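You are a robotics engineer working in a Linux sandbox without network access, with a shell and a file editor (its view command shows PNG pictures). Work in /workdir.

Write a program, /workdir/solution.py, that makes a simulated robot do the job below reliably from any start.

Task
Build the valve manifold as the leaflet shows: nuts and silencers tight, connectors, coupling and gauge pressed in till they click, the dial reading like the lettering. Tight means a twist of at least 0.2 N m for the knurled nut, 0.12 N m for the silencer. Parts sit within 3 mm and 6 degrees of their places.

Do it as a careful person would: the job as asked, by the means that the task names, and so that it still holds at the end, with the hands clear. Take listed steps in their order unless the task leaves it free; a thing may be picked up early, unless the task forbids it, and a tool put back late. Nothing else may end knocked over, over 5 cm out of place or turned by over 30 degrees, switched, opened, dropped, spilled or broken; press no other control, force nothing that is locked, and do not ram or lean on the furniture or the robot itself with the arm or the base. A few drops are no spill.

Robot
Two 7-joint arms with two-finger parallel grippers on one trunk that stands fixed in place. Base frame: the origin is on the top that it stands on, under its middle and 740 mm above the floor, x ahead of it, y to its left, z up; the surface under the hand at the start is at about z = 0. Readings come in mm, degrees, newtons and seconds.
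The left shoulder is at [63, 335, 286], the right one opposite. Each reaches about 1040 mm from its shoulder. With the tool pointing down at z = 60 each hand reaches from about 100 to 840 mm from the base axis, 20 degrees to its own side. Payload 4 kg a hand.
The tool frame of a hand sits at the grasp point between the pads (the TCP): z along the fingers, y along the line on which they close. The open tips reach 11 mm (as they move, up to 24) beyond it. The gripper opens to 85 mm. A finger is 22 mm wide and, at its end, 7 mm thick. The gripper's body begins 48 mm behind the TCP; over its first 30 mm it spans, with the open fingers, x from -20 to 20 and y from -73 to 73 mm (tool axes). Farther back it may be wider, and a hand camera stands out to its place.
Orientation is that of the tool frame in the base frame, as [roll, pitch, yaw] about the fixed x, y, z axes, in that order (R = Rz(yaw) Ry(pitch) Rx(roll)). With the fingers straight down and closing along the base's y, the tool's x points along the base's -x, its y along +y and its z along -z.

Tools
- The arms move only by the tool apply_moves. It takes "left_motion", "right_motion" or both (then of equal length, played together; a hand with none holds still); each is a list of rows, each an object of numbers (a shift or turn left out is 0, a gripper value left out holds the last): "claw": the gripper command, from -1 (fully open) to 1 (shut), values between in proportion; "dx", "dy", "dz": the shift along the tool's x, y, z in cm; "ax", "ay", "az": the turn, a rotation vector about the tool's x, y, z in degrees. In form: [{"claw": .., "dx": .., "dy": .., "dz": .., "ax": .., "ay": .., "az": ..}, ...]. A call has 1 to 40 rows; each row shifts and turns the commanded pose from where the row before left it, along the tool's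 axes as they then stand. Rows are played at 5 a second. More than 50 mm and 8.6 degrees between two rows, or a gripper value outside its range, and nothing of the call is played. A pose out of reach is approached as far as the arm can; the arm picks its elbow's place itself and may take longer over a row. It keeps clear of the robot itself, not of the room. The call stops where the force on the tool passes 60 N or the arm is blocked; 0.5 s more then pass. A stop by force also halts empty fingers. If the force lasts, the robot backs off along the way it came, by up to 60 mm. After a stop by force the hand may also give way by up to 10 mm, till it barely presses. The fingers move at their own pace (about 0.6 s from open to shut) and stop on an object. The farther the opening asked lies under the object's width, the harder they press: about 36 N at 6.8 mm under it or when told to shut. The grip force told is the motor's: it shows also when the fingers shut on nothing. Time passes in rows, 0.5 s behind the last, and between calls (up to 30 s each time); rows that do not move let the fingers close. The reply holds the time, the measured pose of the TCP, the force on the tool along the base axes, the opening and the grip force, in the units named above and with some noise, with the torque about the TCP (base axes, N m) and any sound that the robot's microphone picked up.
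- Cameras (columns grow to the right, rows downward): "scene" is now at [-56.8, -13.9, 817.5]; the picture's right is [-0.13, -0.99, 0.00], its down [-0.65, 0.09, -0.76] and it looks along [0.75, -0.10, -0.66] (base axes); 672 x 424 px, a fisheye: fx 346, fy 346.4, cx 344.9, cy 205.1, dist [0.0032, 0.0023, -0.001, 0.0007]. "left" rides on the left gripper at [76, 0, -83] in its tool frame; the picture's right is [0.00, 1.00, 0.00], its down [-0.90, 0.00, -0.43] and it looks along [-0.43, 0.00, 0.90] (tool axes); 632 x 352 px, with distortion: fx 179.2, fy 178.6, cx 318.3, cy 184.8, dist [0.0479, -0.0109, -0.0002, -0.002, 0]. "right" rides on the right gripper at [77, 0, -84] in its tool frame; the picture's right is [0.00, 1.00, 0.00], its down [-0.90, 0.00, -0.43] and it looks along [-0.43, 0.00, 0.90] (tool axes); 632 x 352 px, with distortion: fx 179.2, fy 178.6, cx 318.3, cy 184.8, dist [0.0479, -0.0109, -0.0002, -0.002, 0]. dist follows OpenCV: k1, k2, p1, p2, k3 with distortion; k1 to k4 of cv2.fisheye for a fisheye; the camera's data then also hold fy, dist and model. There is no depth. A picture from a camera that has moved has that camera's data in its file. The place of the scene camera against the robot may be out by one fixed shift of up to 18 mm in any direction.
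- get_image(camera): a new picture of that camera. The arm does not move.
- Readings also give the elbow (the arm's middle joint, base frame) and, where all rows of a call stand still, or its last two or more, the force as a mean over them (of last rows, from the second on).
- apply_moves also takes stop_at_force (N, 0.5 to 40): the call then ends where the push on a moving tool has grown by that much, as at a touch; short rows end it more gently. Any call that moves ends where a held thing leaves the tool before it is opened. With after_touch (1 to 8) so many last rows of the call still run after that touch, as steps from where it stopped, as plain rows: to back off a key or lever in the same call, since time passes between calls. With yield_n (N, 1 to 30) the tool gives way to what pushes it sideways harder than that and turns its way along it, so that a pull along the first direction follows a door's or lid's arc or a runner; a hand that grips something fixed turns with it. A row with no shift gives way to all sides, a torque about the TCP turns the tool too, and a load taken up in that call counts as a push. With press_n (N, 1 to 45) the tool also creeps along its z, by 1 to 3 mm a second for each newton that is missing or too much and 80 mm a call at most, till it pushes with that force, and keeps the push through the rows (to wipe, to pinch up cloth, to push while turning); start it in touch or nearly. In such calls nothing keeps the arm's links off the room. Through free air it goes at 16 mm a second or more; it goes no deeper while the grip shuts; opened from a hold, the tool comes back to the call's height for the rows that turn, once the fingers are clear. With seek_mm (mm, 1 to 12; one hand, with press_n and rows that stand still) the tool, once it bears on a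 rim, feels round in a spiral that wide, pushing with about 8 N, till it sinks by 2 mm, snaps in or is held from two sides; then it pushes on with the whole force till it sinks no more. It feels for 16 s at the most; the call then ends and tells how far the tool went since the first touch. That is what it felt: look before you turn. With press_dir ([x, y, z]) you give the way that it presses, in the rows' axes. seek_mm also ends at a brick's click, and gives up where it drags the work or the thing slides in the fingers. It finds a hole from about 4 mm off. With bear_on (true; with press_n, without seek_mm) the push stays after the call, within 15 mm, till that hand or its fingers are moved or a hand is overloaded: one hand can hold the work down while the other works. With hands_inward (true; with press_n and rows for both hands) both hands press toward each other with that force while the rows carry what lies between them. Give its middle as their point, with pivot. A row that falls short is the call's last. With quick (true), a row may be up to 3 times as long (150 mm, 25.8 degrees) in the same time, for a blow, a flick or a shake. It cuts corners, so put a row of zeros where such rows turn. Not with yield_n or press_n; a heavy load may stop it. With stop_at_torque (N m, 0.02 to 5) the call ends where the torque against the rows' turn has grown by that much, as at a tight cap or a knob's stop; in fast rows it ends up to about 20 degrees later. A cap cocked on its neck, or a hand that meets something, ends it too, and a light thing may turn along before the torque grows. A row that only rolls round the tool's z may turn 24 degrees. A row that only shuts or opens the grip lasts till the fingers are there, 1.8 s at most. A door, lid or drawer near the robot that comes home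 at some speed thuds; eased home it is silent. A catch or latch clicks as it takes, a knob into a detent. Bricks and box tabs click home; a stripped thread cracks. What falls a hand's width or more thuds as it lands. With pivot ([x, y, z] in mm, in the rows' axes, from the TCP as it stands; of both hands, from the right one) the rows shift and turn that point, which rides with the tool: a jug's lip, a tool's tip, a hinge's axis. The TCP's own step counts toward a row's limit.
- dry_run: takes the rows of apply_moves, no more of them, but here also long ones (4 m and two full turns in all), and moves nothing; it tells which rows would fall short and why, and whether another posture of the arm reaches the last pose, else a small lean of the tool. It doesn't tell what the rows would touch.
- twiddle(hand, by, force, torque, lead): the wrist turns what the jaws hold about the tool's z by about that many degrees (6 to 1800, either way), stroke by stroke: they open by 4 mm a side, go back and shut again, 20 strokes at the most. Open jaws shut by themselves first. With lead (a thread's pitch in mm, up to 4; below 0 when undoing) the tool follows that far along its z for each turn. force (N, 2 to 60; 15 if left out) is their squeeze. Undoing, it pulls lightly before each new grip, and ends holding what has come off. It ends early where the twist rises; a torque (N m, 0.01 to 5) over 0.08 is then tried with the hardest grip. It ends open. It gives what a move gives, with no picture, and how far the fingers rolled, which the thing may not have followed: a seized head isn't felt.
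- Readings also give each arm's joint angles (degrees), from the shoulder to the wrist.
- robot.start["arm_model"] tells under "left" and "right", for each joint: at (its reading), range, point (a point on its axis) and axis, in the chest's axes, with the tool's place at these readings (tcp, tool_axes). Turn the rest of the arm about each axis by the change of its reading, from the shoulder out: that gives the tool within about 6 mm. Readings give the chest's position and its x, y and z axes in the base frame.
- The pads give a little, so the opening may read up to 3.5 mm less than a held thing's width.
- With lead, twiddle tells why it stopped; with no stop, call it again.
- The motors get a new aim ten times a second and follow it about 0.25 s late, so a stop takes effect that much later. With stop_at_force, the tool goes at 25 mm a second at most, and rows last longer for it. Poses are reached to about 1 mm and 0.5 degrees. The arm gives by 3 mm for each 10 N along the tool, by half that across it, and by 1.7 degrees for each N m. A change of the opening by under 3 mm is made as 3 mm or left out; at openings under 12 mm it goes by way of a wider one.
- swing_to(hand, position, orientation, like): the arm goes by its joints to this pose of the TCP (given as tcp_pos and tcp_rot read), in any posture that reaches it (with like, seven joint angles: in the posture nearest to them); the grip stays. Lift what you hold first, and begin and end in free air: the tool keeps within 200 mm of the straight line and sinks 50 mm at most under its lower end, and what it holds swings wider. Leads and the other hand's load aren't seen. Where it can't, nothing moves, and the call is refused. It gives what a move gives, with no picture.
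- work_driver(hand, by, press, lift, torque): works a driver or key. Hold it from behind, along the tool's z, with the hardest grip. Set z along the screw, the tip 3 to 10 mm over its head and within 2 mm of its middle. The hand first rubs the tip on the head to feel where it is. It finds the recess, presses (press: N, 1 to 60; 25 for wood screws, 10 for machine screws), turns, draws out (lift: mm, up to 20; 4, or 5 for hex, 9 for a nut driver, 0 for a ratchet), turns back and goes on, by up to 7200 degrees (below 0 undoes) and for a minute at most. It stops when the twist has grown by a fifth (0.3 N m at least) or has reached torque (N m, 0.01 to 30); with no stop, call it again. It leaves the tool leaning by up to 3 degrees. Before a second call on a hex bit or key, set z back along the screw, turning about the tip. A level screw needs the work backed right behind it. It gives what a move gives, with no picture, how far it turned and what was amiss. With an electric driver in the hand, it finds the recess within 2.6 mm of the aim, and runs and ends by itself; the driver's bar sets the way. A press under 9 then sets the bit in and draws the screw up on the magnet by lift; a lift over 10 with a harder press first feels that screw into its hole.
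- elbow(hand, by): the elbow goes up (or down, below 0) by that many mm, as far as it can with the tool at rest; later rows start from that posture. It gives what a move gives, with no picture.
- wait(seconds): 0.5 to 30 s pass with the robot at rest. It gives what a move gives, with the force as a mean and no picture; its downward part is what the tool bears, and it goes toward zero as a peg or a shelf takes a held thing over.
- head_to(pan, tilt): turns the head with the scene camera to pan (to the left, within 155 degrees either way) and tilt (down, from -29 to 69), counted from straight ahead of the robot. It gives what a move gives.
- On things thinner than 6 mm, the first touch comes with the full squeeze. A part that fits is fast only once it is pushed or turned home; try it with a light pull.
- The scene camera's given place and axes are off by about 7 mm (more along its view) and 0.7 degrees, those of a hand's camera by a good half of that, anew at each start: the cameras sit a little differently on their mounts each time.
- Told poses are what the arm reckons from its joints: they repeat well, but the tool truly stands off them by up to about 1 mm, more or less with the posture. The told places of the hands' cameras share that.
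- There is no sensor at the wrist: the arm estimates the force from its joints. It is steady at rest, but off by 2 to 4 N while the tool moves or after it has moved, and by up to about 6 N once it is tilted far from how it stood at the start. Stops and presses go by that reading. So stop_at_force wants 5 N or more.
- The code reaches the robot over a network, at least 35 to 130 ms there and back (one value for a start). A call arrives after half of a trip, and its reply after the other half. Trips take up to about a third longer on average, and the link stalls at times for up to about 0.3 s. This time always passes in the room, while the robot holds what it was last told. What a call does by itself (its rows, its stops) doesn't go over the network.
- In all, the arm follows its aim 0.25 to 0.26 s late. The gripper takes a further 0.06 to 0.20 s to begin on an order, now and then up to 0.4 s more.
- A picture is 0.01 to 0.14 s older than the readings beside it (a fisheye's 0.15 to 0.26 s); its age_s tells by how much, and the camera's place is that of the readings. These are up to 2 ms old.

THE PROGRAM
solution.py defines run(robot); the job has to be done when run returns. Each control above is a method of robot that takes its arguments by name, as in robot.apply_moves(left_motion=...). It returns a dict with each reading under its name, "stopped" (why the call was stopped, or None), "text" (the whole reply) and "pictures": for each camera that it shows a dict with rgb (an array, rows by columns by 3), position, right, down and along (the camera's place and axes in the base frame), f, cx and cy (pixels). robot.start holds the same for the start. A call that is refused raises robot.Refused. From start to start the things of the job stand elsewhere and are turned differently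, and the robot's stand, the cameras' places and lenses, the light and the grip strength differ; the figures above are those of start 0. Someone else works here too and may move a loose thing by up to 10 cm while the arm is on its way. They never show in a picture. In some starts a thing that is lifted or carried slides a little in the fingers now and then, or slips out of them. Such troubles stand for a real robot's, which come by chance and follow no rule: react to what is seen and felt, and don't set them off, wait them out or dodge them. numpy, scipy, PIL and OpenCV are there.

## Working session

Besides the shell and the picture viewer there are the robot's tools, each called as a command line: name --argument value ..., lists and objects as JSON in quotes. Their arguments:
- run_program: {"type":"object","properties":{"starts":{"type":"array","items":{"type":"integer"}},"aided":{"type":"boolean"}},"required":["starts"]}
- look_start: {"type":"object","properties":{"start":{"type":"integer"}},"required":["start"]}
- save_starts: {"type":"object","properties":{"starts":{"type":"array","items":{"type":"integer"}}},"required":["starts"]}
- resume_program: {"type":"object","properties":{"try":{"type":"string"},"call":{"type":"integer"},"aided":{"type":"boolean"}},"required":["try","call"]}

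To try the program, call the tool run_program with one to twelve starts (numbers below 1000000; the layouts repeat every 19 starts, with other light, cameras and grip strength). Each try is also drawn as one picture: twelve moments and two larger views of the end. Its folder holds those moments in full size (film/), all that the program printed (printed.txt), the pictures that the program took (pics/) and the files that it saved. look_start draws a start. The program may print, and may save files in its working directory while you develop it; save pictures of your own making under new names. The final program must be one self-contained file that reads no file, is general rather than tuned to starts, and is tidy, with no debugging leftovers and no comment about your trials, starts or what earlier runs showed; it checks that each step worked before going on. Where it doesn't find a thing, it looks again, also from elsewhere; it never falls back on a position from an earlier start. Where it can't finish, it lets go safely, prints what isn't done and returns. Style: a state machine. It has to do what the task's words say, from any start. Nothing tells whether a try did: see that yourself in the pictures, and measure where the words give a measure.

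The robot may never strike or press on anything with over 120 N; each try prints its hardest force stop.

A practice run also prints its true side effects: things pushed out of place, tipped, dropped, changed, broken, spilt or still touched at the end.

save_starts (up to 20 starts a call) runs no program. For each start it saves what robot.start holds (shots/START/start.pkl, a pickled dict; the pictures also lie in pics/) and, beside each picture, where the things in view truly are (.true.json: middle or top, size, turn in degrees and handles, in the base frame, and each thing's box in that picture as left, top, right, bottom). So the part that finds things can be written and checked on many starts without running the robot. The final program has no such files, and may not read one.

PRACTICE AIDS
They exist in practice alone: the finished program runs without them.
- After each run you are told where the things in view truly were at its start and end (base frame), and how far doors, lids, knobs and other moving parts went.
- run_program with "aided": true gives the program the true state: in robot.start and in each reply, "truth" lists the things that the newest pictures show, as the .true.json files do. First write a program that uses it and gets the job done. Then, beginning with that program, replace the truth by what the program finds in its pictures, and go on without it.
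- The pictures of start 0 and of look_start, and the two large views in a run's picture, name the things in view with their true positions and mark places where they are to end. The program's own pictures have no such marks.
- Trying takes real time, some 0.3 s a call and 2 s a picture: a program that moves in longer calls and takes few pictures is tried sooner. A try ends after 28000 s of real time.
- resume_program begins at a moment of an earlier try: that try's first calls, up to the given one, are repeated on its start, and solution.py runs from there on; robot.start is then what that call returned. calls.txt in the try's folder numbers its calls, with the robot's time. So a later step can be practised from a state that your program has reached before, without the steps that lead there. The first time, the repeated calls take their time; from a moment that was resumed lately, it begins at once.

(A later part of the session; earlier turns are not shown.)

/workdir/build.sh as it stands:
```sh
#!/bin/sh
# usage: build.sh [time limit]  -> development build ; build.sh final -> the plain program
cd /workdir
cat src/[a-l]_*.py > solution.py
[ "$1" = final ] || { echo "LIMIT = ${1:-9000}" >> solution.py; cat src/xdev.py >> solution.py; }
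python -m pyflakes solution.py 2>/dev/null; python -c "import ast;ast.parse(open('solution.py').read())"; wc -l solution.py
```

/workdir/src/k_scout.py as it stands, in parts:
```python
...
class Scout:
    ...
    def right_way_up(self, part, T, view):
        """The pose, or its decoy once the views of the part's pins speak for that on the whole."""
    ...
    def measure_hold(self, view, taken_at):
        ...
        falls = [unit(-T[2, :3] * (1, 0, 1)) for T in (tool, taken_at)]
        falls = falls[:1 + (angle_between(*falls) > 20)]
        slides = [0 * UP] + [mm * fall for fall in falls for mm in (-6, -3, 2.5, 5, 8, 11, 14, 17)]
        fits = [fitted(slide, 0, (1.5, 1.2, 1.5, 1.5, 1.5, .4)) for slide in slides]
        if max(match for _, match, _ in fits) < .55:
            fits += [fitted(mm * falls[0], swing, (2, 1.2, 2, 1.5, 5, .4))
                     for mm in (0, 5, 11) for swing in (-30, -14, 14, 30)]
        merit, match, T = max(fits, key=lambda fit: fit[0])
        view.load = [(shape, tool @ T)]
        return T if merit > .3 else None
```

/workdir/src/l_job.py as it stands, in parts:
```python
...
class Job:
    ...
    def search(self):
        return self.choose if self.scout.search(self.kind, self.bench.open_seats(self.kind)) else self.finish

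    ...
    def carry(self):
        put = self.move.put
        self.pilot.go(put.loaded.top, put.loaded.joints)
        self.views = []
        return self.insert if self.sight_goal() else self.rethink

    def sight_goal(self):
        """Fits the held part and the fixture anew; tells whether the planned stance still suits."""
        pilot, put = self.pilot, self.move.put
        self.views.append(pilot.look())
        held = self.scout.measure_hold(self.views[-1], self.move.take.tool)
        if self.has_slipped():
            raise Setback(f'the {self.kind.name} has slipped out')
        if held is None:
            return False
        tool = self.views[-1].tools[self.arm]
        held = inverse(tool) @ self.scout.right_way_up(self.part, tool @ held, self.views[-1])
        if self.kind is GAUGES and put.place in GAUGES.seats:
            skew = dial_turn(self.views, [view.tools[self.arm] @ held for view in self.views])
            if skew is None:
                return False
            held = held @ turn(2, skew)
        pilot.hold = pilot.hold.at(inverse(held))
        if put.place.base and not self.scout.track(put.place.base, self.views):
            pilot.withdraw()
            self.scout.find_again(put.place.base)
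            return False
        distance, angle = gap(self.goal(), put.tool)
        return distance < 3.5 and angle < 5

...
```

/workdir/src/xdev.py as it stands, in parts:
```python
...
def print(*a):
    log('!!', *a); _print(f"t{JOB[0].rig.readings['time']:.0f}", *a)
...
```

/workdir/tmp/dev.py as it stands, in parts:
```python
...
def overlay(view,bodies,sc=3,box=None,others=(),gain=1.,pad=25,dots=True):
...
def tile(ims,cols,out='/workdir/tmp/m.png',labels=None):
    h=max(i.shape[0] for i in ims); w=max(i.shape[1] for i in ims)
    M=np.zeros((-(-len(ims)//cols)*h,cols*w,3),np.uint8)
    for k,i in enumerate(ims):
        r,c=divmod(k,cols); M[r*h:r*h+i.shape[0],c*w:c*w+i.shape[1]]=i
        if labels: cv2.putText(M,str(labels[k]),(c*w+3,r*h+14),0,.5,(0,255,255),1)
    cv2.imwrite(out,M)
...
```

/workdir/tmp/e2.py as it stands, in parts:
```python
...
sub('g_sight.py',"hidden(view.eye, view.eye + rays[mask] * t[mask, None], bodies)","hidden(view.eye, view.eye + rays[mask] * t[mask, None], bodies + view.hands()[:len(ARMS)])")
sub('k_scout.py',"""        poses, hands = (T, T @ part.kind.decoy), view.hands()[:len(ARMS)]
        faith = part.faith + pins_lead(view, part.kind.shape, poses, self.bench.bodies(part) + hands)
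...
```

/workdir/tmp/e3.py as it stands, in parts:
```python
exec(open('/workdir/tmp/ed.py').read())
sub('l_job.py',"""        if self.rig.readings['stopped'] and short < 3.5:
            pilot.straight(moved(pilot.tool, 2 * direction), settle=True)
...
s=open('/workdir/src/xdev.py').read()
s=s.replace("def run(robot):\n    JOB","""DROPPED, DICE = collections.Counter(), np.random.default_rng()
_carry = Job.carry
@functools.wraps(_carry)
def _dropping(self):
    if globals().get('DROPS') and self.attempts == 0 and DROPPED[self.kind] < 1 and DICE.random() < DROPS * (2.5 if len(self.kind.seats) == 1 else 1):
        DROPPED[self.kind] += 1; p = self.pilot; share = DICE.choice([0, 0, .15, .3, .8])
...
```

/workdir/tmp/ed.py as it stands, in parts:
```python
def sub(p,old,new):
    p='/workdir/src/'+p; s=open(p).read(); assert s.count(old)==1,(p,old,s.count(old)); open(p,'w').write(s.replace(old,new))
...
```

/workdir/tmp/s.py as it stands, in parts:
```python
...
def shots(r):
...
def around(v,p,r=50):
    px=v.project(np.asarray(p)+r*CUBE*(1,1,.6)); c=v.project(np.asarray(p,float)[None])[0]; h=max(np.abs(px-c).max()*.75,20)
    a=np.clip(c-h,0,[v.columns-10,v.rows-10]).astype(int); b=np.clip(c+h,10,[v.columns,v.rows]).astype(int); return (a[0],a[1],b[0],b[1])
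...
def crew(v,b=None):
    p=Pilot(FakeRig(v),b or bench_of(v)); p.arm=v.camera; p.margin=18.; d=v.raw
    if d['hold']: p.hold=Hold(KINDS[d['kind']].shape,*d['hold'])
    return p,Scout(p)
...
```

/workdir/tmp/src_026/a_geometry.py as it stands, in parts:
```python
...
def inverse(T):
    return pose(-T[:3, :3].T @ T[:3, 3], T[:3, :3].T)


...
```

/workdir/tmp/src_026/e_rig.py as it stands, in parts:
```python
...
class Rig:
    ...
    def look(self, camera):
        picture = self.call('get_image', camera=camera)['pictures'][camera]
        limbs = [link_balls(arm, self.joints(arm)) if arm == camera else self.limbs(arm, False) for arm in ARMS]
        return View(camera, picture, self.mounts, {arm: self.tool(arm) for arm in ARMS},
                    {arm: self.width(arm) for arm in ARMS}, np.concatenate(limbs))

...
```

```bash
cd /workdir; awk '/^\[2230s|^\[22[3-4][0-9]s/{p=1} p{print} /^\[2330s|^\[233[0-9]s/{if(p)exit}' runs/027_start96/log.txt | cut -c1-190 | head -90
```

```text
[2230s c1088] grasp knurled nut left
    feel short0.3 miss[-0.4 -0. ] 
    grip 25.2
[2234s c1091] lift knurled nut left
[2239s c1094] carry knurled nut left
    REFUSED swing_to it found no way there; nothing moved
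    REFUSED swing_to it found no way there; nothing moved
    look #196 left
    hold None 
[2252s c1101] rethink knurled nut left
[2252s c1101] carry knurled nut left
    look #197 left
    hold None 
[2262s c1105] rethink knurled nut left
[2262s c1105] carry knurled nut left
    look #198 left
    hold None 
[2264s c1108] rethink knurled nut left
[2264s c1108] carry knurled nut left
    look #199 left
    hold None 
[2267s c1111] rethink knurled nut left
[2267s c1111] carry knurled nut left
    look #200 left
    hold None 
[2269s c1114] rethink knurled nut left
[2269s c1114] carry knurled nut left
    look #201 left
    hold None 
[2272s c1117] rethink knurled nut left
[2272s c1117] carry knurled nut left
    look #202 left
    hold None 
[2274s c1120] rethink knurled nut left
[2274s c1120] carry knurled nut left
    look #203 left
    hold [-0.1  0.1  0.   0.3 -0.7 -0. ] TRUE[-0.6  0.1 -0.9] tilt 82/89
[2283s c1124] insert knurled nut left
    look #204 left
    hold [-0.   0.   0.   0.  -0.3 -0. ] TRUE[-0.4  0.4 -1.1] tilt 83/90
    c1129 apply_moves {'stop_at_force': 7.0} z27.8 F[0.8, 1.3, 2.0] w25.2 stop:stopped in row 8 (left hand): the force on the tool changed by as much heard:None 
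    feel short3.1 miss[ 0.3 -0.3] h0.9
[2290s c1129] release knurled nut left
    add knurled nut p[360.   46.5  12.9] yaw180.0 tilt90.0 loose
    look #205 left
[2295s c1134] choose knurled nut left
  PLAN left c45 w25 pocket | lean45^ sl0 op14 arc(0, 168) at[360.  46.  13.] | lean45v sl0 op14 arc(0, 168) at[ 172. -289.   22.] cpu3
[2295s c1134] approach knurled nut left
    look #206 left
    part c1.6 m0.73 [ 0.1  0.   1.6 -0.   0.  -0. ]
    look #207 left
    part c1.4 m0.80 [-0.   0.   0.8 -0.  -0.7  0. ]
[2302s c1141] grasp knurled nut left
    feel short-0.1 miss[-0.1  0. ] 
    grip 25.2
[2306s c1144] lift knurled nut left
[2311s c1147] carry knurled nut left
    look #208 left
    hold [-3.2  1.5  3.7 -0.  -1.2 -0. ] TRUE[2.3 4.3 0.7] tilt 1/1
    refit tings m0.74 d[0.3 0.4 0. ]
[2318s c1151] rethink knurled nut left
[2318s c1151] carry knurled nut left
    look #209 left
    hold [ 0.1  0.3  0.1 -0.4 -0.5  0. ] TRUE[1.7 4.3 0.3] tilt 3/1
    refit tings m0.74 d[-0. -0.  0.]
[2320s c1154] insert knurled nut left
    look #210 left
    hold [-0.2 -0.7 -0.  -0.3 -0.   0. ] TRUE[2.4 3.7 0.3] tilt 3/0
    refit tings m0.71 d[ 0.  -0.1 -0. ]
    seek tings m0.18 d[ 55.8 -43.3 -34.2]
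    refit tings m0.20 d[0.2 0.1 0. ]
    feel short1.8 miss[-0.3  0.6] h-0.2
[2327s c1159] release knurled nut left
    add knurled nut p[ 172.2 -289.3   22. ] yaw135.1 tilt0.0 placed
    look #211 left
[2332s c1164] verify knurled nut left
```

```bash
cd /workdir; awk '/^\[28[0-9][0-9]s/{p=1} p{print} /^\[30[4-9][0-9]s/{if(p)exit}' runs/027_start96/log.txt | cut -c1-170 | head -130
```

```text
[2803s c1429] carry connector left
    look #257 left
    hold [-5.3  0.3  5.8  0.4  1.4 -0. ] TRUE[0.1 0.6 7.6] tilt 1/1
    faith255
    refit tings m0.96 d[-1.4 -0.3  0.1]
[2812s c1433] rethink connector left
[2812s c1433] carry connector left
    look #258 left
    hold [ 0.3 -0.1  0.1  0.1  0.8 -0. ] TRUE[-0.1  0.3  7.3] tilt 2/1
    faith352
    refit tings m0.98 d[ 0.6  0.3 -0.1]
[2815s c1436] insert connector left
    look #259 left
    hold [-0.3  0.1 -0.1  0.2  0.1 -0. ] TRUE[-0.5 -0.3  7.9] tilt 3/0
    faith458
    refit tings m0.97 d[-0.3 -0.2  0.1]
    feel short0.7 miss[ 0.3 -0.4] h-0.5
[2821s c1441] release connector left
    add connector p[ 244.3 -288.5   22.1] yaw-89.8 tilt0.0 placed
    look #260 left
[2826s c1446] verify connector left
    refit tings m0.92 d[ 0.2 -0.2 -0. ]
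    standing connector c1.8 m0.78 [-0.3 -0.5 -0.5  0.5 -0.2 -0.2]
  -> standing
[2826s c1446] choose connector left
  PLAN left c16 w24 seat | lean1v sl0 op14 arc(0, 168) at[ 244. -288.   22.] | lean0^ sl0 op14 arc(0, 168) at[190.  55.  66.] cpu0
[2826s c1446] approach connector left
    look #261 left
    refit tings m0.92 d[ 0.7  1.3 -0.1]
    part c1.6 m0.83 [-0.6  0.9 -0.   0.   0.   0.8]
    faith538
    look #262 left
    refit tings m0.94 d[ 0.  -0.1  0.1]
    part c1.4 m0.85 [-0.3  0.1 -0.  -0.  -0.  -0.4]
    faith636
[2837s c1454] grasp connector left
    feel short-0.5 miss[-0.   0.5] 
    grip 24.0
[2842s c1457] lift connector left
[2846s c1460] carry connector left
    look #263 left
    hold [-0.2  0.8  5.   0.4 -0.1  0. ] TRUE[-1.3 -0.8  1.6] tilt 4/0
    faith683
    refit plate m0.75 d[-0.4  0.4  0. ]
[2851s c1463] rethink connector left
[2851s c1463] carry connector left
    look #264 left
    hold [-0.3  0.1 -0.1  0.3 -0.4 -0. ] TRUE[-2.5 -0.9  1. ] tilt 4/0
    faith727
    refit plate m0.75 d[ 0.1  0.3 -0.1]
[2853s c1466] insert connector left
    look #265 left
    hold None 
[2857s c1470] rethink connector left
[2857s c1470] carry connector left
    look #266 left
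    hold [-0.2  0.1 -0.1 -0.1 -0.1 -0. ] TRUE[-1.7 -0.9  0.7] tilt 4/0
    faith777
    refit plate m0.78 d[-0.  0. -0.]
[2859s c1473] insert connector left
    look #267 left
    hold None 
[2863s c1477] rethink connector left
[2863s c1477] carry connector left
    look #268 left
    hold [-0.1  0.3 -0.  -0.1 -0.1 -0. ] TRUE[-1.5 -0.8  1. ] tilt 4/0
    faith834
    refit plate m0.77 d[-0.1  0.   0. ]
[2864s c1480] insert connector left
    look #269 left
    hold None 
[2868s c1484] rethink connector left
[2868s c1484] carry connector left
    look #270 left
    hold [-0.1 -0.3 -0.  -0.1 -0.2 -0. ] TRUE[-1.7 -1.4  1.3] tilt 4/0
    faith873
    refit plate m0.76 d[ 0.2 -0.2 -0. ]
[2870s c1487] insert connector left
    look #271 left
    hold None 
[2874s c1491] rethink connector left
[2874s c1491] carry connector left
    look #272 left
    hold [ 0.1  0.4  0.   0.3 -0.3 -0.1] TRUE[-2.4 -1.8  0.8] tilt 4/1
    faith943
    refit tings m0.94 d[-0.5 -0.  -0.1]
[2879s c1494] insert connector left
    look #273 left
    hold [ 0.  -0.5  0.  -0.4 -0.1 -0. ] TRUE[-2.4 -1.   1.2] tilt 3/0
    faith1010
    refit tings m0.93 d[ 0.1 -0.   0.1]
    c1499 apply_moves {'stop_at_force': 7.0} z60.1 F[-1.4, 1.7, 1.6] w24.0 stop:stopped in row 4 (left hand): the force on the tool changed by as much heard:None 
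    feel short7.0 miss[-0.2  0.1] h5.2
    c1500 apply_moves {'press_n': 10.0, 'seek_mm': 4} z53.5 F[-1.3, 3.2, 7.6] w24.0 stop:None heard:None 
    pressed h-1.4 off[1.4 0.1]
[2903s c1500] release connector left
    add connector p[ 245.3 -288.9   22.1] yaw-89.9 tilt0.0 placed
    look #274 left
[2908s c1505] verify connector left
    refit tings m0.91 d[ 0.5 -0.7 -0.5]
    standing connector c1.3 m0.86 [ 0.1  0.5 -0.1 -0.2 -0.1  0.8]
  -> standing
[2908s c1505] choose connector left
  PLAN left c14 w24 seat | lean0^ sl0 op14 arc(0, 168) at[ 246. -289.   22.] | lean0^ sl0 op14 arc(0, 168) at[189.  -3.  66.] cpu0
[2908s c1505] approach connector left
    look #275 left
    refit tings m0.92 d[-0.1  0.1 -0.1]
    part c1.6 m0.82 [ 0.1  0.4  0.  -0.   0.  -0.3]
    faith1089
    look #276 left
    refit tings m0.93 d[-0.1 -0.1  0.1]
    part c1.4 m0.83 [-0.  -0.1 -0.   0.  -0.   0.6]
    faith1200
[2913s c1512] grasp connector left
    feel short-0.2 miss[-0.1  0.2] 
    grip 24.0
[2918s c1515] lift connector left
[2922s c1518] carry connector left
    look #277 left
    hold [-0.   0.5  0.1  0.1  0.7  0. ] TRUE[-1.1 -0.6 -0. ] tilt 1/1
    faith1247
    refit plate m0.78 d[-0.1 -0.   0. ]
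[2926s c1521] insert connector left
    look #278 left
    hold None 
[2930s c1525] rethink connector left
[2930s c1525] carry connector left
    look #279 left
    hold [ 0.5  0.3  0.2  0.3  0.8 -0. ] TRUE[-0.8 -0.6 -0. ] tilt 1/1
    faith1294
```

```bash
cd /workdir; grep -c "hold None" runs/02[3-7]*/log.txt; cat > tmp/n1.py <<'E'
exec(open('/workdir/tmp/s.py').read())
S=shots('027_start96'); ims=[];lab=[]
ids=[264,265,278,279,197,203]
for dots in (False,True):
  for i in ids:
    v=S[i]; p,sc=crew(v); T=v.tools[v.camera]@inverse(p.hold.tool)
    ims.append(overlay(v,[(p.hold.shape,T)],250,around(v,carry(T,p.hold.shape.middle),34),dots=dots,gain=1.2)); lab.append(f'{i}')
tile(ims,6,labels=lab)
E
python tmp/n1.py
```

```text
runs/023_start77/log.txt:0
runs/023_start80/log.txt:0
runs/023_start81/log.txt:0
runs/023_start83/log.txt:0
runs/024_start85/log.txt:1
runs/024_start86/log.txt:1
runs/024_start87/log.txt:0
runs/024_start88/log.txt:0
runs/025_start89/log.txt:0
runs/025_start90/log.txt:0
runs/025_start91/log.txt:0
runs/025_start92/log.txt:1
runs/026_start100/log.txt:0
runs/026_start93/log.txt:0
runs/026_start94/log.txt:0
runs/026_start95/log.txt:0
runs/027_start101/log.txt:0
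runs/027_start96/log.txt:21
runs/027_start97/log.txt:0
runs/027_start99/log.txt:0
```

View /workdir/tmp/m.png

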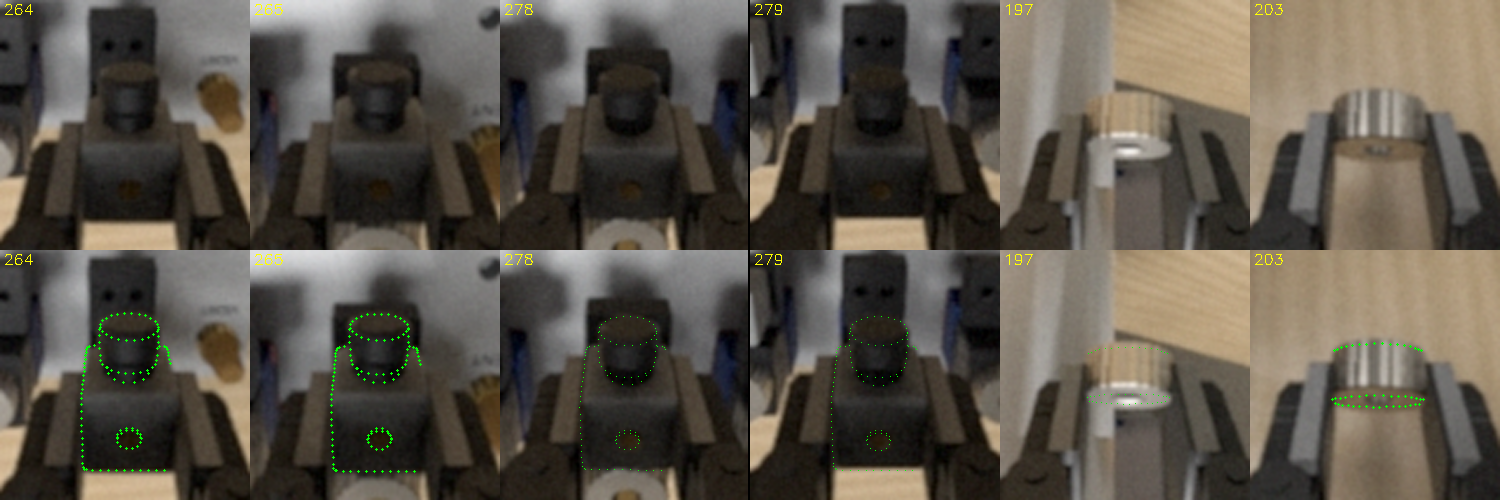

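```bash
cd /workdir; for r in 024_start85 024_start86 025_start92; do echo == $r; grep -B7 -A9 "hold None" runs/$r/log.txt | cut -c1-150; done; grep -n "hold \[" runs/02[3-7]*/log.txt | python -c "
import sys,re,numpy as np
for l in sys.stdin:
    v=np.array(re.search(r'hold \[(.*?)\]',l).group(1).split(),float)
    if np.linalg.norm(v[:3])>2.5 or np.linalg.norm(v[3:])>5: print(l.strip()[5:150])
"
```

```text
== 024_start85
[971s c486] lift valve body right
    c487 apply_moves {'stop_at_force': 20} z77.8 F[-0.1, 1.1, -0.8] w31.6 stop:stopped in row 7 (right hand): the held thing left the tool; the comma 
!! Setback in lift: stopped in row 7 (right hand): the held thing left the tool; the commanded pose is now the measured one
[973s c487] recover valve body right
[975s c489] rethink valve body right
[975s c489] carry valve body right
    look #84 right
    hold None 
!! Setback in carry: the valve body has slipped out
[982s c492] recover valve body right
[982s c492] choose valve body right
[982s c492] search valve body right
    look #85 right
    look #86 right
    refit plate m0.90 d[-0.5 -0.1  0. ]
    add valve body p[311.9 178.3  22.8] yaw-106.0 tilt0.3 placed
[994s c499] choose valve body right
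== 024_start86
[2090s c986] carry connector right
    look #155 right
    hold [-1.  -0.4 -0.3  0.1  0.4 -0. ] 
    faith871
    refit plate m0.87 d[-0.2  0.1 -0. ]
[2100s c989] insert connector right
    look #156 right
    hold None 
[2104s c993] rethink connector right
[2104s c993] carry connector right
    look #157 right
    hold [ 0.2 -0.5  0.1  0.2  0.4 -0. ] 
    faith908
    refit plate m0.86 d[0.2 0.1 0. ]
[2106s c996] insert connector right
    look #158 right
    hold [ 0.2 -0.1  0.1  0.2  0.4  0. ] 
== 025_start92
[1183s c565] lift knurled nut left
[1188s c568] carry knurled nut left
    look #91 left
    hold [ 0.9 -0.4  0.3  0.3  0.4  0. ] 
    refit plate m0.79 d[-0.   0.2  0.2]
[1193s c571] insert knurled nut left
    look #92 left
    hold None 
[1197s c575] rethink knurled nut left
[1197s c575] carry knurled nut left
    look #93 left
    hold [0.4 0.4 0.1 0.2 0.3 0. ] 
    refit plate m0.75 d[ 0.2  0.  -0. ]
[1200s c578] insert knurled nut left
    look #94 left
    hold [-0.3 -0.3 -0.1 -0.1  0.2  0. ] 
    refit plate m0.74 d[-0.1 -0.2 -0. ]
023_start83/log.txt:759:    hold [-0.1  0.7  2.4  0.1  0.7  0. ]
023_start83/log.txt:804:    hold [-1.9  0.6  1.6  0.3  1.3 -0. ]
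024_start85/log.txt:895:    hold [-2.3  0.7 -2.3  0.3  1.4 -0. ]
024_start86/log.txt:989:    hold [-0.1  0.1  5.   0.2  0.4  0. ]
024_start88/log.txt:143:    hold [-2.6 -0.   1.1  0.1 -0.3  0. ]
024_start88/log.txt:237:    hold [ 1.  -0.1 -2.7 -0.9  2.2  0.1]
024_start88/log.txt:269:    hold [ 1.   0.1 -2.7 -1.8  1.9  0.2]
024_start88/log.txt:337:    hold [ 0.4  0.   2.6 -0.1  0.6 -0. ]
024_start88/log.txt:629:    hold [ 0.7 -0.7  2.5 -0.5  1.5 -0.1]
025_start89/log.txt:398:    hold [-0.2  0.1  4.9  0.6  0.2 -0.1]
025_start90/log.txt:73:    hold [-0.2  0.9  2.5  0.4 -0.4  0. ]
025_start91/log.txt:117:    hold [-2.3  0.1  1.1 -0.1 -0.5 -0. ]
025_start91/log.txt:938:    hold [-3.6 -0.4  3.5  0.1 -0.  -0. ]
025_start92/log.txt:286:    hold [-0.7  0.7  4.8 -0.2 -0.3  0.1]
026_start100/log.txt:745:    hold [  1.9  -0.    1.8   0.3 -12.4  -0. ]
026_start100/log.txt:889:    hold [ 4.9  0.4 -1.9  0.1 30.8 -0. ]
026_start93/log.txt:803:    hold [ 0.1  0.3  4.9 -0.2  0.6  0. ]
026_start93/log.txt:903:    hold [ 0.4 -0.3 -3.  -0.1  1.   0. ]
026_start94/log.txt:144:    hold [ 2.  -0.   1.9 -0.2 -0.2  0. ]
026_start94/log.txt:213:    hold [ 0.8 -0.2 -2.8  1.8  1.6 -0.1]
027_start101/log.txt:150:    hold [ 0.7  0.  -2.8  1.   1.8 -0.1] TRUE[ 0.4  0.9 -2.2] tilt 1/2
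027_start101/log.txt:248:    hold [ 1.1  0.  -2.8  0.3  2.   0. ] TRUE[ 0.3  0.2 -2.6] tilt 3/2
027_start101/log.txt:405:    hold [-0.4 -1.3  5.   0.4 -0.5 -0.1] TRUE[2.5 0.3 5.7] tilt 4/1
027_start101/log.txt:738:    hold [-0.3 -0.5 -3.1 -0.5 -1.1 -0. ] TRUE[ 0.9 -0.4 -7.3] tilt 169/1
027_start101/log.txt:809:    hold [-0.9  0.1 -3.3 -0.4 -1.3  0. ] TRUE[ 0.6 -0.5 -7.1] tilt 168/1
027_start101/log.txt:865:    hold [-0.4 -0.6 -3.1 -0.4 -1.4  0. ] TRUE[ 1.8 -0.8 -7.2] tilt 169/1
027_start101/log.txt:915:    hold [-1.  -0.5 -3.3 -0.2 -1.2  0. ] TRUE[ 1.3 -0.2 -6.7] tilt 169/1
027_start101/log.txt:965:    hold [-0.4 -0.4 -3.1 -0.2 -0.9  0. ] TRUE[ 1.2 -0.4 -8.2] tilt 169/1
027_start101/log.txt:981:    hold [-0.9  0.7  4.8  0.1 -0.8  0. ] TRUE[-0.8  1.1 -6.5] tilt 170/1
027_start101/log.txt:1021:    hold [-1.1 -0.7 -3.3 -0.4 -2.  -0. ] TRUE[ 1.5 -0.9 -6.3] tilt 168/2
027_start101/log.txt:1207:    hold [-0.4  0.6  5.  -0.  -0.8  0.1] TRUE[-1.3  1.1 -3.3] tilt 171/1
027_start101/log.txt:1972:    hold [ 1.6 -0.2  7.6  0.3  0.9  0. ]
027_start101/log.txt:2015:    hold [ 0.5  0.  -2.9 -1.1  0.3  0. ]
027_start96/log.txt:286:    hold [-4.3  0.4  2.4  0.1 -0.6  0. ]
027_start96/log.txt:1088:    hold [-3.2  1.5  3.7 -0.  -1.2 -0. ] TRUE[2.3 4.3 0.7] tilt 1/1
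027_start96/log.txt:1265:    hold [-0.8 -0.1 -3.3  0.1  0.3 -0. ] TRUE[ 0.7  0.2 -0.4] tilt 0/0
027_start96/log.txt:1379:    hold [-5.3  0.3  5.8  0.4  1.4 -0. ] TRUE[0.1 0.6 7.6] tilt 1/1
027_start96/log.txt:1418:    hold [-0.2  0.8  5.   0.4 -0.1  0. ] TRUE[-1.3 -0.8  1.6] tilt 4/0
027_start97/log.txt:207:    hold [-0.5 -0.4  4.9  0.   0.1 -0. ]
027_start97/log.txt:291:    hold [-4.3 -0.4  2.4 -0.1 -0.6 -0. ]
027_start97/log.txt:390:    hold [-2.4 -0.  -5.  -0.5  0.1  0.1] TRUE[-0.7 -2.8 -4.5] tilt 3/1
027_start97/log.txt:481:    hold [-0.3 -0.6 -3.1  0.6  0.4 -0. ] TRUE[ 0.5 -0.  -3. ] tilt 2/1
027_start97/log.txt:797:    hold [ 2.   0.3  2.2  0.2  0.9 -0. ] TRUE[-0.4  1.  -7.2] tilt 178/1
027_start97/log.txt:874:    hold [ 0.9  0.6 -2.6  2.   0.5 -0.1] TRUE[-1.6  1.3 -6.2] tilt 178/2
027_start97/log.txt:916:    hold [ 6.8  0.1 -2.3  0.4 32.3  0. ] TRUE[-0.5  0.5 -6.7] tilt 170/32
027_start97/log.txt:954:    hold [ -5.   -1.2   1.4   2.5 -21.5  -0.6] TRUE[ 3.8 -5.8 -5. ] tilt 113/68
027_start97/log.txt:1029:    hold [ 0.1  1.1 -3.1  0.1  0.1  0.1] TRUE[-0.9  0.7 -8.7] tilt 169/0
027_start97/log.txt:1209:    hold [ 1.1  0.3 -2.7  0.4 -0.1 -0.1] TRUE[-2.5  1.3 -3.3] tilt 179/0
027_start97/log.txt:1484:    hold [1.6 0.6 2.3 0.1 0.  0. ] TRUE[ 0.8  1.4 -7.1] tilt 179/0
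027_start97/log.txt:1600:    hold [-0.   0.7 -2.5 -0.   1.4  0. ] TRUE[-1.   0.6 -7.1] tilt 178/1
027_start99/log.txt:227:    hold [ 0.9  0.4 -2.7  2.6 -0.  -0.2] TRUE[-1.7  0.5 -1.6] tilt 5/2
027_start99/log.txt:285:    hold [ 0.5  0.3 -2.9  1.8  0.7 -0.1] TRUE[-1.5 -0.  -1.8] tilt 5/2
027_start99/log.txt:353:    hold [ 0.6  0.3 -2.9  1.9  1.3 -0.1] TRUE[-1.2  0.3 -2.3] tilt 3/2
027_start99/log.txt:1244:    hold [-1.5 -0.6 -2.6  0.1 -0.8 -0. ]
```

```bash
cd /workdir; python - <<'E'
exec(open('tmp/ed.py').read())
sub('k_scout.py',"""        view.load = [(shape, tool @ T)]
        return T if merit > .3 else None
""","""        view.load = [(shape, tool @ (T if merit > .3 else held))]
        return T if merit > .3 else None
""")
sub('l_job.py','''        """Fits the held part and the fixture anew; tells whether the planned stance still suits."""
''','''        """Fits the held part and the fixture anew; tells whether the planned stance still suits.

        A part that can't be made out against what is behind it is taken to sit as it last did, after a second look.
        """
''')
sub('l_job.py',"""        if held is None:
            return False
        tool = self.views[-1].tools[self.arm]
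        held = inverse(tool) @ self.scout.right_way_up(self.part, tool @ held, self.views[-1])
""","""        if held is None and len(self.views) == 1 and self.attempts < 2:
            return False
        tool = self.views[-1].tools[self.arm]
        held = inverse(pilot.hold.tool) if held is None else held
        held = inverse(tool) @ self.scout.right_way_up(self.part, tool @ held, self.views[-1])
""")
E
cat src/e_rig.py src/j_pilot.py src/g_plan.py
```

```text
# ---------------------------------------------------------------------------
# The link to the robot
# ---------------------------------------------------------------------------

STILL = {'dz': 0.}


def claw(width):
    return float(np.clip(1 - 2 * width / FULL_OPENING, -1, 1))


def row(delta):
    """A row of apply_moves from a shift in millimetres and a rotation vector."""
    return dict(zip(('dx', 'dy', 'dz', 'ax', 'ay', 'az'), map(float, np.r_[delta[:3] / 10, delta[3:]])))


class Rig:
    """Keeps the newest readings and the commanded tool poses."""

    def __init__(self, robot):
        self.robot, self.readings, self.sounds = robot, dict(robot.start), ''
        self.mounts = {camera: np.eye(4) for camera in ARMS + ('scene',)}
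        self.aims = {arm: self.tool(arm) for arm in ARMS}

    def call(self, control, **arguments):
        reply = getattr(self.robot, control)(**arguments)
        self.readings.update(reply)
        self.sounds += str(reply.get('heard') or '')
        return reply

    def tool(self, arm):
        angles = self.readings[arm + '_tcp_rot']
        return pose(self.readings[arm + '_tcp_pos'], Rotation.from_euler('xyz', angles, degrees=True).as_matrix())

    def joints(self, arm):
        return np.array(self.readings[arm + '_joint angles'], float)

    def width(self, arm):
        return float(self.readings[arm + '_gripper_width'])

    def force(self, arm):
        return np.array(self.readings[arm + '_wrist_force'], float)

    def limbs(self, arm, fingers=True):
        """Balls that hold an arm with its hand."""
        return np.r_[link_balls(arm, self.joints(arm)), hand_balls(self.tool(arm), self.width(arm) if fingers else None)]

    def look(self, camera):
        picture = self.call('get_image', camera=camera)['pictures'][camera]
        limbs = [link_balls(arm, self.joints(arm)) if arm == camera else self.limbs(arm, False) for arm in ARMS]
        return View(camera, picture, self.mounts, {arm: self.tool(arm) for arm in ARMS},
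                    {arm: self.width(arm) for arm in ARMS}, np.concatenate(limbs))

    def play(self, arm, rows, **guards):
        return self.call('apply_moves', **{arm + '_motion': rows}, **guards)

    def rows_to(self, arm, goal, step):
        start = self.aims[arm]
        distance, angle = gap(start, goal)
        count = max(math.ceil(distance / step), math.ceil(angle / 8), 1)
        stations = [blend(start, goal, k / count) for k in range(count + 1)]
        return [row(offset(a, b)) for a, b in zip(stations, stations[1:])]

    def move(self, arm, goal, step=45., settle=False, **guards):
        """A straight move; tells whether it ran to its end."""
        rows = self.rows_to(arm, goal, step) + [STILL] * settle
        for first in range(0, len(rows), 40):
            if self.play(arm, rows[first:first + 40], **guards)['stopped']:
                self.aims[arm] = self.tool(arm)
                return False
        self.aims[arm] = goal
        return True

    def swing(self, arm, goal, joints):
        angles = Rotation.from_matrix(goal[:3, :3]).as_euler('xyz', degrees=True)
        reply = self.call('swing_to', hand=arm, position=goal[:3, 3].tolist(), orientation=angles.tolist(),
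                          like=joints.tolist())
        self.aims[arm] = self.tool(arm) if reply['stopped'] else goal
        return not reply['stopped']

    def grip(self, arm, width):
        self.play(arm, [{'claw': claw(width)}])
        return self.width(arm)


# ---------------------------------------------------------------------------
# Moving the acting arm
# ---------------------------------------------------------------------------

class Setback(Exception):
    """A step hasn't worked."""


def other(arm):
    return ARMS[1 - ARMS.index(arm)]


class Pilot:
    """Takes the acting arm about while the other one waits out of the way."""

    def __init__(self, rig, bench):
        self.rig, self.bench, self.arm = rig, bench, ARMS[0]
        self.margin, self.refused, self.way_out, self.hold = 50., [], [], None
        self.trails = {arm: collections.deque(maxlen=8) for arm in ARMS}

    @property
    def tool(self):
        return self.rig.tool(self.arm)

    def load(self, arm):
        return self.hold.load() if self.hold and arm == self.arm else finger_balls(round(self.rig.width(arm)))

    def space(self, arm, *but):
        """The space of an arm as things stand."""
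        return Space(arm, self.bench.bodies(*but), self.rig.limbs(other(arm)), self.rig.joints(arm), self.refused)

    def spaces(self, *but):
        """The acting arm's space, and that of the other one once the acting arm is parked."""
        spaces = {arm: self.space(arm, *but) for arm in (self.arm, other(self.arm))}
        for joints in self.parking(self.arm)[:1]:
            hand = hand_balls(forward(self.arm, joints)[2], FULL_OPENING)
            spaces[other(self.arm)].other_arm = np.r_[link_balls(self.arm, joints), hand]
        return spaces

    def parking(self, arm):
        """Postures near the shoulder, those farthest from the work first."""
        space = self.space(arm)
        work = np.array([self.bench.places[fixture][:3, 3] for fixture in WORK])
        postures = [space.outward(azimuth, 250, 380) for azimuth in range(-80, 81, 10)]
        postures = [q for q in postures if q is not None and space.arm_clearance([q], finger_balls(85)) > 45]
        return sorted(postures, key=lambda q: -np.linalg.norm(work - forward(arm, q)[1], axis=1).min())

    def park(self, arm):
        for joints in self.parking(arm):
            if travel(joints, self.rig.joints(arm)) < 12:
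                return
            if self.route(arm, joints):
                return self.go(forward(arm, joints)[2], joints, arm)

    def route(self, arm, joints):
        return self.space(arm).route(joints, self.load(arm), self.margin, self.trails[arm])

    def go(self, T, joints, arm=None):
        """Through free air to a tool pose in a given posture."""
        arm = arm or self.arm
        stations = self.route(arm, joints)
        try:
            if stations is None:
                raise Setback('there is no free way')
            for q in stations:
                self.trails[arm].append(self.rig.joints(arm))
                self.swing(arm, T if q is stations[-1] else forward(arm, q)[2], q)
        except self.rig.robot.Refused as refusal:
            stations = None
            raise Setback(str(refusal)) from refusal
        finally:
            self.refused += [(arm, T)] * (stations is None)

    def swing(self, arm, T, joints):
        """A swing that is refused is tried in halves."""
        start = self.rig.joints(arm)
        try:
            if not self.rig.swing(arm, T, joints):
                raise Setback(self.rig.readings['stopped'])
        except self.rig.robot.Refused:
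            if travel(start, joints) < 30:
                raise
            self.swing(arm, forward(arm, (start + joints) / 2)[2], (start + joints) / 2)
            self.swing(arm, T, joints)

    def straight(self, T, step=25., **guards):
        if not self.rig.move(self.arm, T, step, **guards):
            raise Setback(self.rig.readings['stopped'])

    def feel(self, T, force=7.):
        """Straight toward a pose until the hand touches something; tells how far short it has stopped."""
        direction = unit((T - self.rig.aims[self.arm])[:3, 3])
        self.rig.move(self.arm, T, 4., stop_at_force=force)
        return (T - self.tool)[:3, 3] @ direction

    def true_to(self, T):
        """The aim that brings the tool to this pose, given by how much it misses its present aim."""
        return moved(T, np.clip((self.rig.aims[self.arm] - self.tool)[:3, 3], -1.5, 1.5))

    def press(self, rows, force, **options):
        """Plays rows while the tool pushes straight down."""
        reply = self.rig.play(self.arm, rows, press_n=force, press_dir=(-self.tool[2, :3]).tolist(), **options)
        self.rig.aims[self.arm] = self.tool
        return reply

    def withdraw(self):
        while self.way_out:
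            self.straight(self.way_out.pop(0))

    def look(self):
        self.rig.play(self.arm, [STILL])
        return self.rig.look(self.arm)

    def look_at(self, target, distance, unlike=(), obliquity=10.):
        """A view of the target from a place unlike those of some other views; None if there is no such place."""
        for _ in range(3):
            point = self.space(self.arm).viewpoint(target, distance, self.load(self.arm), self.margin,
                                                   [view.tools[view.camera] for view in unlike], obliquity)
            if point is None:
                break
            known = len(self.refused)
            try:
                self.go(*point)
                return self.look()
            except Setback:
                if len(self.refused) == known:
                    raise
        return None

    def look_round(self, targets, distance, obliquity=25.):
        """Views of the targets, each from another side."""
        views = []
        for target in targets:
            views += filter(None, [self.look_at(target, distance, views[-3:], obliquity)])
        return views


# ---------------------------------------------------------------------------
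# Free space: postures, views and ways through the air
# ---------------------------------------------------------------------------

SAFE_LEVEL, WORK_MARGIN, ROOM, STROKE_STEP, FULL_STROKE = 122., 18., 3.5, 12, 168
VIEW_LEANS = ((0, 10), (0, 25), (15, 20), (30, 15), (-20, 10), (-35, 5), (-30, 20))


def down(yaw=0., pitch=0.):
    """The fingers pointing down, leaning toward the yaw by the pitch; the camera is on the other side."""
    return turn(2, yaw) @ turn(1, 180 - pitch)


def as_balls(points, radius=0.):
    return np.c_[points, np.full(len(points), radius)]


def travel(a, b):
    return float(np.abs(a - b).max())


def along_pads(tool):
    """Directions in which a hand can leave what lies between its pads, the steepest first."""
    steepest = unit(UP - tool[2, 1] * tool[:3, 1])
    return [steepest, unit(steepest - tool[:3, 2]), -tool[:3, 2]]


class Way:
    """From a tool pose along a direction to a bend, and on to a top where the hand is over everything."""

    def __init__(self, direction, bend, top, joints):
        self.direction, self.bend, self.top, self.joints = direction, bend, top, joints


class Obstacles:
    """The table with the robot's trunk and some bodies on it."""

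    def __init__(self, bodies):
        self.bodies = list(bodies) + [(TRUNK, HERE)]
        self.frames = [inverse(T) for _, T in self.bodies]
        self.middles = np.array([carry(T, shape.middle) for shape, T in self.bodies])
        self.radii = np.array([shape.radius for shape, _ in self.bodies])

    def clearance(self, balls, limit, floor=0.):
        """Least distance from the balls to the bodies and to a level, up to the limit."""
        centres, radii = balls[:, :3], balls[:, 3]
        least = min(limit, (centres[:, 2] - radii).min() - floor)
        boxed = np.clip(self.middles, centres.min(0), centres.max(0))
        for i in np.flatnonzero(np.linalg.norm(boxed - self.middles, axis=1) < self.radii + radii.max() + limit):
            shape, local = self.bodies[i][0], carry(self.frames[i], centres)
            near = np.maximum(shape.low - local, local - shape.high).max(1) - radii < least
            if near.any():
                least = min(least, (shape.distance(local[near]) - radii[near]).min())
        return least

    def level(self, point):
        """Height of the plate or tray under a point, else that of the table."""
        above = vec(point[0], point[1], 500)
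        drops = [shape.solids[0].entry(carry(T, above), -UP[None])[0]
                 for (shape, _), T in zip(self.bodies, self.frames) if shape in WORK]
        return 500 - min(drops + [500.])


class Space(Obstacles):
    """What one arm has to keep clear of."""

    def __init__(self, arm, bodies, other_arm, joints, refused=()):
        super().__init__(bodies)
        self.arm, self.other_arm, self.joints, self.tried = arm, other_arm, joints, []
        self.refused = [T for name, T in refused if name == arm]

    def arm_clearance(self, joints, load=None, limit=60., floor=0.):
        """Clearance of links and hand, and of the balls of a load (tool frame), along a list of postures."""
        balls = []
        for q in joints:
            T = forward(self.arm, q)[2]
            balls += [link_balls(self.arm, q)[2:], hand_balls(T)]
            if load is not None:
                balls.append(np.c_[carry(T, load[:, :3]), load[:, 3]])
        balls = np.concatenate(balls)
        apart = np.linalg.norm(balls[:, None, :3] - self.other_arm[:, :3], axis=2) - balls[:, 3:] - self.other_arm[:, 3]
        return min(self.clearance(balls, limit, floor), apart.min() - 15)

    def is_refused(self, T):
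        """Whether the arm has failed to get to this pose, or twice to poses with the wrist at this place."""
        near = [P for P in self.refused if np.linalg.norm((T - P)[:3] @ (0, 0, -WRIST, 1)) < 60]
        return len(near) > 1 or any((np.array(gap(T, P)) < (12, 8)).all() for P in near)

    def reaches(self, joints):
        """Whether there is a way to a posture; it is worked out once for each place of the wrist."""
        wrist = forward(self.arm, joints)[1]
        distance, answer = min(((np.linalg.norm(wrist - point), answer) for point, answer in self.tried),
                               default=(np.inf, None))
        if distance > (60 if answer else 30):
            answer = self.route(joints, finger_balls(45), WORK_MARGIN) is not None
            self.tried.append((wrist, answer))
        return answer

    def postures(self, poses, margin=8., load=None):
        """Joint angles for tool poses that follow one another, or None."""
        if any(self.is_refused(T) for T in poses):
            return None
        for swivel in (0, 25, -25, 50, -50):
            joints = [joints_for(self.arm, T, swivel) for T in poses]
            if any(q is None for q in joints) or max(travel(q, joints[0]) for q in joints) > 100:
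                continue
            if self.arm_clearance(joints, load, margin) >= margin:
                return joints
        return None

    def room(self, tool, width, lift=ROOM):
        """The room about the fingers; when lifted, that at their sides."""
        return self.clearance(as_balls(carry(tool, finger_points(round(width))) + lift * UP), ROOM)

    def way(self, tool, points, directions, depth, lowest=np.inf):
        """The way along the first of the directions in which the points come free."""
        balls = hand_balls(tool)
        least = self.clearance(as_balls(points), 1.) - .7
        lowest = min(lowest, points[:, 2].min(), (balls[:, 2] - balls[:, 3]).min())
        inward = unit((SHOULDERS[self.arm] - tool[:3, 3]) * (1, 1, 0))
        for direction, pull in itertools.product(directions, (0, 45)):
            bend = max(45., depth + 12) * direction
            top = bend + max(SAFE_LEVEL - lowest - bend[2], 0.) * UP + pull * inward
            shifts = [k * direction for k in (4, 10, 18, 30, 45)] + [(2 * bend + top) / 3, (bend + 2 * top) / 3]
            if all(self.clearance(as_balls(points + by), least) >= least for by in shifts):
                joints = self.postures([tool, moved(tool, bend), moved(tool, top)])
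                if joints:
                    return Way(direction, moved(tool, bend), moved(tool, top), joints[-1])
        return None

    def free_arc(self, tool, width):
        """How far the tool can roll back and on."""
        arc = [0, 0]
        for end, step in ((1, STROKE_STEP), (0, -STROKE_STEP)):
            while arc[1] - arc[0] < FULL_STROKE and (end or arc[1] >= 48):
                rolls = [tool @ turn(2, arc[end] + k * step) for k in (0, 1)]
                if self.room(rolls[1], width) < ROOM or not self.postures(rolls):
                    break
                arc[end] += step
        return arc

    def viewpoint(self, target, distance, load, margin, unlike=(), obliquity=10.):
        """A tool pose, with its joints, whose camera sees the target: near the present one, unlike some others."""
        options = []
        for yaw, (pitch, slant) in itertools.product(range(0, 360, 30), VIEW_LEANS):
            T = down(yaw, pitch)
            eye = target - distance * (T @ turn(1, -slant))[:3, 2]
            T = moved(T, eye - T[:3, :3] @ CAMERA)
            joints = joints_for(self.arm, T)
            if joints is not None:
                cost = travel(joints, self.joints) + 2 * abs(pitch) + 4 * abs(abs(pitch + slant) - obliquity)
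                cost += sum(max(0., 130 - gap(T, P)[1]) ** 2 / 25 for P in unlike)
                options.append((cost, len(options), T, eye))
        for _, _, T, eye in sorted(options):
            joints = self.postures([T], margin, load)
            if joints and not hidden(eye, target[None], self.bodies, 110.)[0]:
                return T, joints[0]
        return None

    def route(self, goal, load, margin, trail=()):
        """Postures between which the joints can turn evenly, from the present one to the goal; or None."""
        floor = SAFE_LEVEL - 20 - margin
        margin = self.arm_clearance([self.joints, goal], load, margin, floor) - 3

        def is_free(a, b):
            steps = np.linspace(a, b, 2 + int(travel(a, b) / 2.5))
            return all(self.arm_clearance(steps[k::3], load, margin, floor) >= margin for k in (1, 0, 2) if k < len(steps))

        if is_free(self.joints, goal):
            return [goal]
        nodes = [q for q in (*trail, *self.detours(goal)) if q is not None and is_free(q, q)]
        nodes = np.array([self.joints, goal] + nodes)
        costs, free = np.abs(nodes[:, None] - nodes).max(2) + 30, set()
        for _ in range(600):
            lengths, before = dijkstra(costs, indices=0, return_predecessors=True)
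            if np.isinf(lengths[1]):
                break
            path = [1]
            while path[0]:
                path.insert(0, before[path[0]])
            for a, b in zip(path, path[1:]):
                if (a, b) not in free and not is_free(nodes[a], nodes[b]):
                    costs[a, b] = costs[b, a] = np.inf
                    break
                free.add((a, b))
            else:
                return list(nodes[path[1:]])
        return None

    def detours(self, goal):
        """Postures beside the direct way: raised, with the fingers down, or drawn in toward the shoulder."""
        for joints in np.linspace(self.joints, goal, 3):
            _, wrist, T = forward(self.arm, joints)
            upright = pose(wrist - WRIST * UP, aligning(T[:3, 2], -UP) @ T[:3, :3])
            for by, tool, swivel in itertools.product((50, 110, 190), (T, upright), (0, 30, -30)):
                yield joints_for(self.arm, moved(tool, by * UP), swivel)
            for reach, height in itertools.product((400, 300), (250, 330, 420)):
                yield self.drawn_in(joints, reach, height)

    def drawn_in(self, joints, reach, height):
        """The hand pointing down near its shoulder, in the direction in which the wrist lies at these joints."""
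        x, y, _ = forward(self.arm, joints)[1] - SHOULDERS[self.arm]
        near = self.outward(math.degrees(math.atan2(y, x)), reach, height)
        return None if near is None else np.r_[near[:6], joints[6]]

    def outward(self, azimuth, reach, height):
        place = SHOULDERS[self.arm] * (1, 1, 0) + carry(turn(2, azimuth), (reach, 0, height))
        return joints_for(self.arm, moved(down(azimuth + 180), place))
```

```bash
cd /workdir; ./build.sh final; awk 'length>120{print FILENAME":"FNR": "$0}' src/[a-l]_*.py; python - <<'E'
import ast,re,collections
s=open('/workdir/solution.py').read(); t=ast.parse(s)
words=collections.Counter(re.findall(r'[A-Za-z_]\w*',s))
for n in ast.walk(t):
    if isinstance(n,(ast.FunctionDef,ast.ClassDef)) and words[n.name]<2: print('unused',n.name)
uses=collections.Counter(); 
for n in ast.walk(t):
    if isinstance(n,ast.Name) and isinstance(n.ctx,ast.Load): uses[n.id]+=1
    if isinstance(n,ast.Attribute) and isinstance(n.ctx,ast.Load): uses['.'+n.attr]+=1
for n in t.body:
    if isinstance(n,ast.Assign):
        for x in ast.walk(n.targets[0]):
            if isinstance(x,ast.Name) and not uses[x.id]: print('unused const',x.id)
    if isinstance(n,ast.FunctionDef) and not uses[n.name]: print('unused fn',n.name)
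    if isinstance(n,ast.ClassDef):
        for m in n.body:
            if isinstance(m,ast.FunctionDef) and not m.name.startswith('__') and not uses['.'+m.name]: print('unused method',n.name,m.name)
for n in ast.walk(t):
    if isinstance(n,ast.Attribute) and isinstance(n.ctx,ast.Store) and not uses['.'+n.attr]: print('unused attr',n.attr)
    if isinstance(n,ast.FunctionDef):
        names={x.id for x in ast.walk(n) if isinstance(x,ast.Name) and isinstance(x.ctx,ast.Load)}
        for a in n.args.args:
            if a.arg not in names and a.arg!='self': print('unused arg',n.name,a.arg)
        for x in ast.walk(n):
            if isinstance(x,ast.Name) and isinstance(x.ctx,ast.Store) and x.id not in names and x.id!='_': print('unused local',n.name,x.id)
E
sed -n 1,30p src/a_geometry.py; grep -n "#" src/[a-l]_*.py | grep -v -- "-----" | cut -c1-200
```

```text
2669 solution.py
src/e_rig.py:48:         return np.r_[link_balls(arm, self.joints(arm)), hand_balls(self.tool(arm), self.width(arm) if fingers else None)]
src/g_kinds.py:72:         return [[self.lying(up, yaw, level) for yaw in range(0, 360, 360 if self.is_round and abs(up[2]) > .99 else step)]
src/g_plan.py:169:             return all(self.arm_clearance(steps[k::3], load, margin, floor) >= margin for k in (1, 0, 2) if k < len(steps))
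src/g_sight.py:82:     """By how much more a shape's pins stand out from what is around them in the first of two poses than in the second."""
src/g_sight.py:108:     """How far a gauge is turned from the pose that it has in each view, by needle and scale; None if they aren't seen."""
src/l_job.py:55:         bench.parts = [Part(kind, place, place.local) for kind in (SEALS, BODIES, COILS, NUTS) for place in kind.pockets]
src/l_job.py:317:         if not self.rig.move(self.arm, moved(self.pilot.tool, (self.move.put.place.depth + 7) * UP), 3., stop_at_force=12):
unused heading
unused fn heading
unused method Rig force
unused fn run
unused local in_place T
import collections
import functools
import itertools
import math

import cv2
import numpy as np
from scipy.optimize import least_squares
from scipy.sparse.csgraph import dijkstra
from scipy.spatial.transform import Rotation

# ---------------------------------------------------------------------------
# Poses: 4 x 4 matrices, millimetres and degrees
# ---------------------------------------------------------------------------

UP = np.array([0., 0., 1.])
HERE = np.eye(4)
ARMS = ('left', 'right')


def vec(*v):
    return np.array(v, float)


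def unit(v):
    return v / (np.linalg.norm(v, axis=-1, keepdims=True) + 1e-12)


def pose(p=(0, 0, 0), R=None):
    T = np.eye(4)
src/a_geometry.py:13:# Poses: 4 x 4 matrices, millimetres and degrees
src/a_geometry.py:121:# Shapes: unions of convex solids, with marks on their faces
src/b_models.py:4:# The things of the job. Every frame has z up and its front toward -y.
src/c_vision.py:4:# Pictures and the fitting of shapes to their edges
src/d_arms.py:4:# The robot's own build: gripper, joints, and the parts that stand still
src/e_rig.py:4:# The link to the robot
src/f_search.py:4:# Finding shapes by their colours
src/f_search.py:7:# Means and spreads of warmth, greenness and brightness (logarithms), counted from those of the table's wood.
src/g_kinds.py:4:# The kinds of parts: how they lie, how they are held, where they belong
src/g_plan.py:4:# Free space: postures, views and ways through the air
src/g_sight.py:4:# Recognising a part
src/g_sight.py:9:# The gauge's needle and the ticks of its scale, as angle and radius; each point comes with two blank ones beside it.
src/h_bench.py:4:# What is known of the bench
src/i_planner.py:4:# Holds, and the choice of one that serves to take a part up and to put it down
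src/j_pilot.py:4:# Moving the acting arm
src/k_scout.py:4:# Keeping the bench up to date
src/l_job.py:4:# The job: a state machine in which every state returns the next one
src/l_job.py:46:    # Getting to know the bench
src/l_job.py:97:    # Deciding
src/l_job.py:144:    # Taking a part
src/l_job.py:234:    # Putting it down
src/l_job.py:408:    # Troubles, and the end
```

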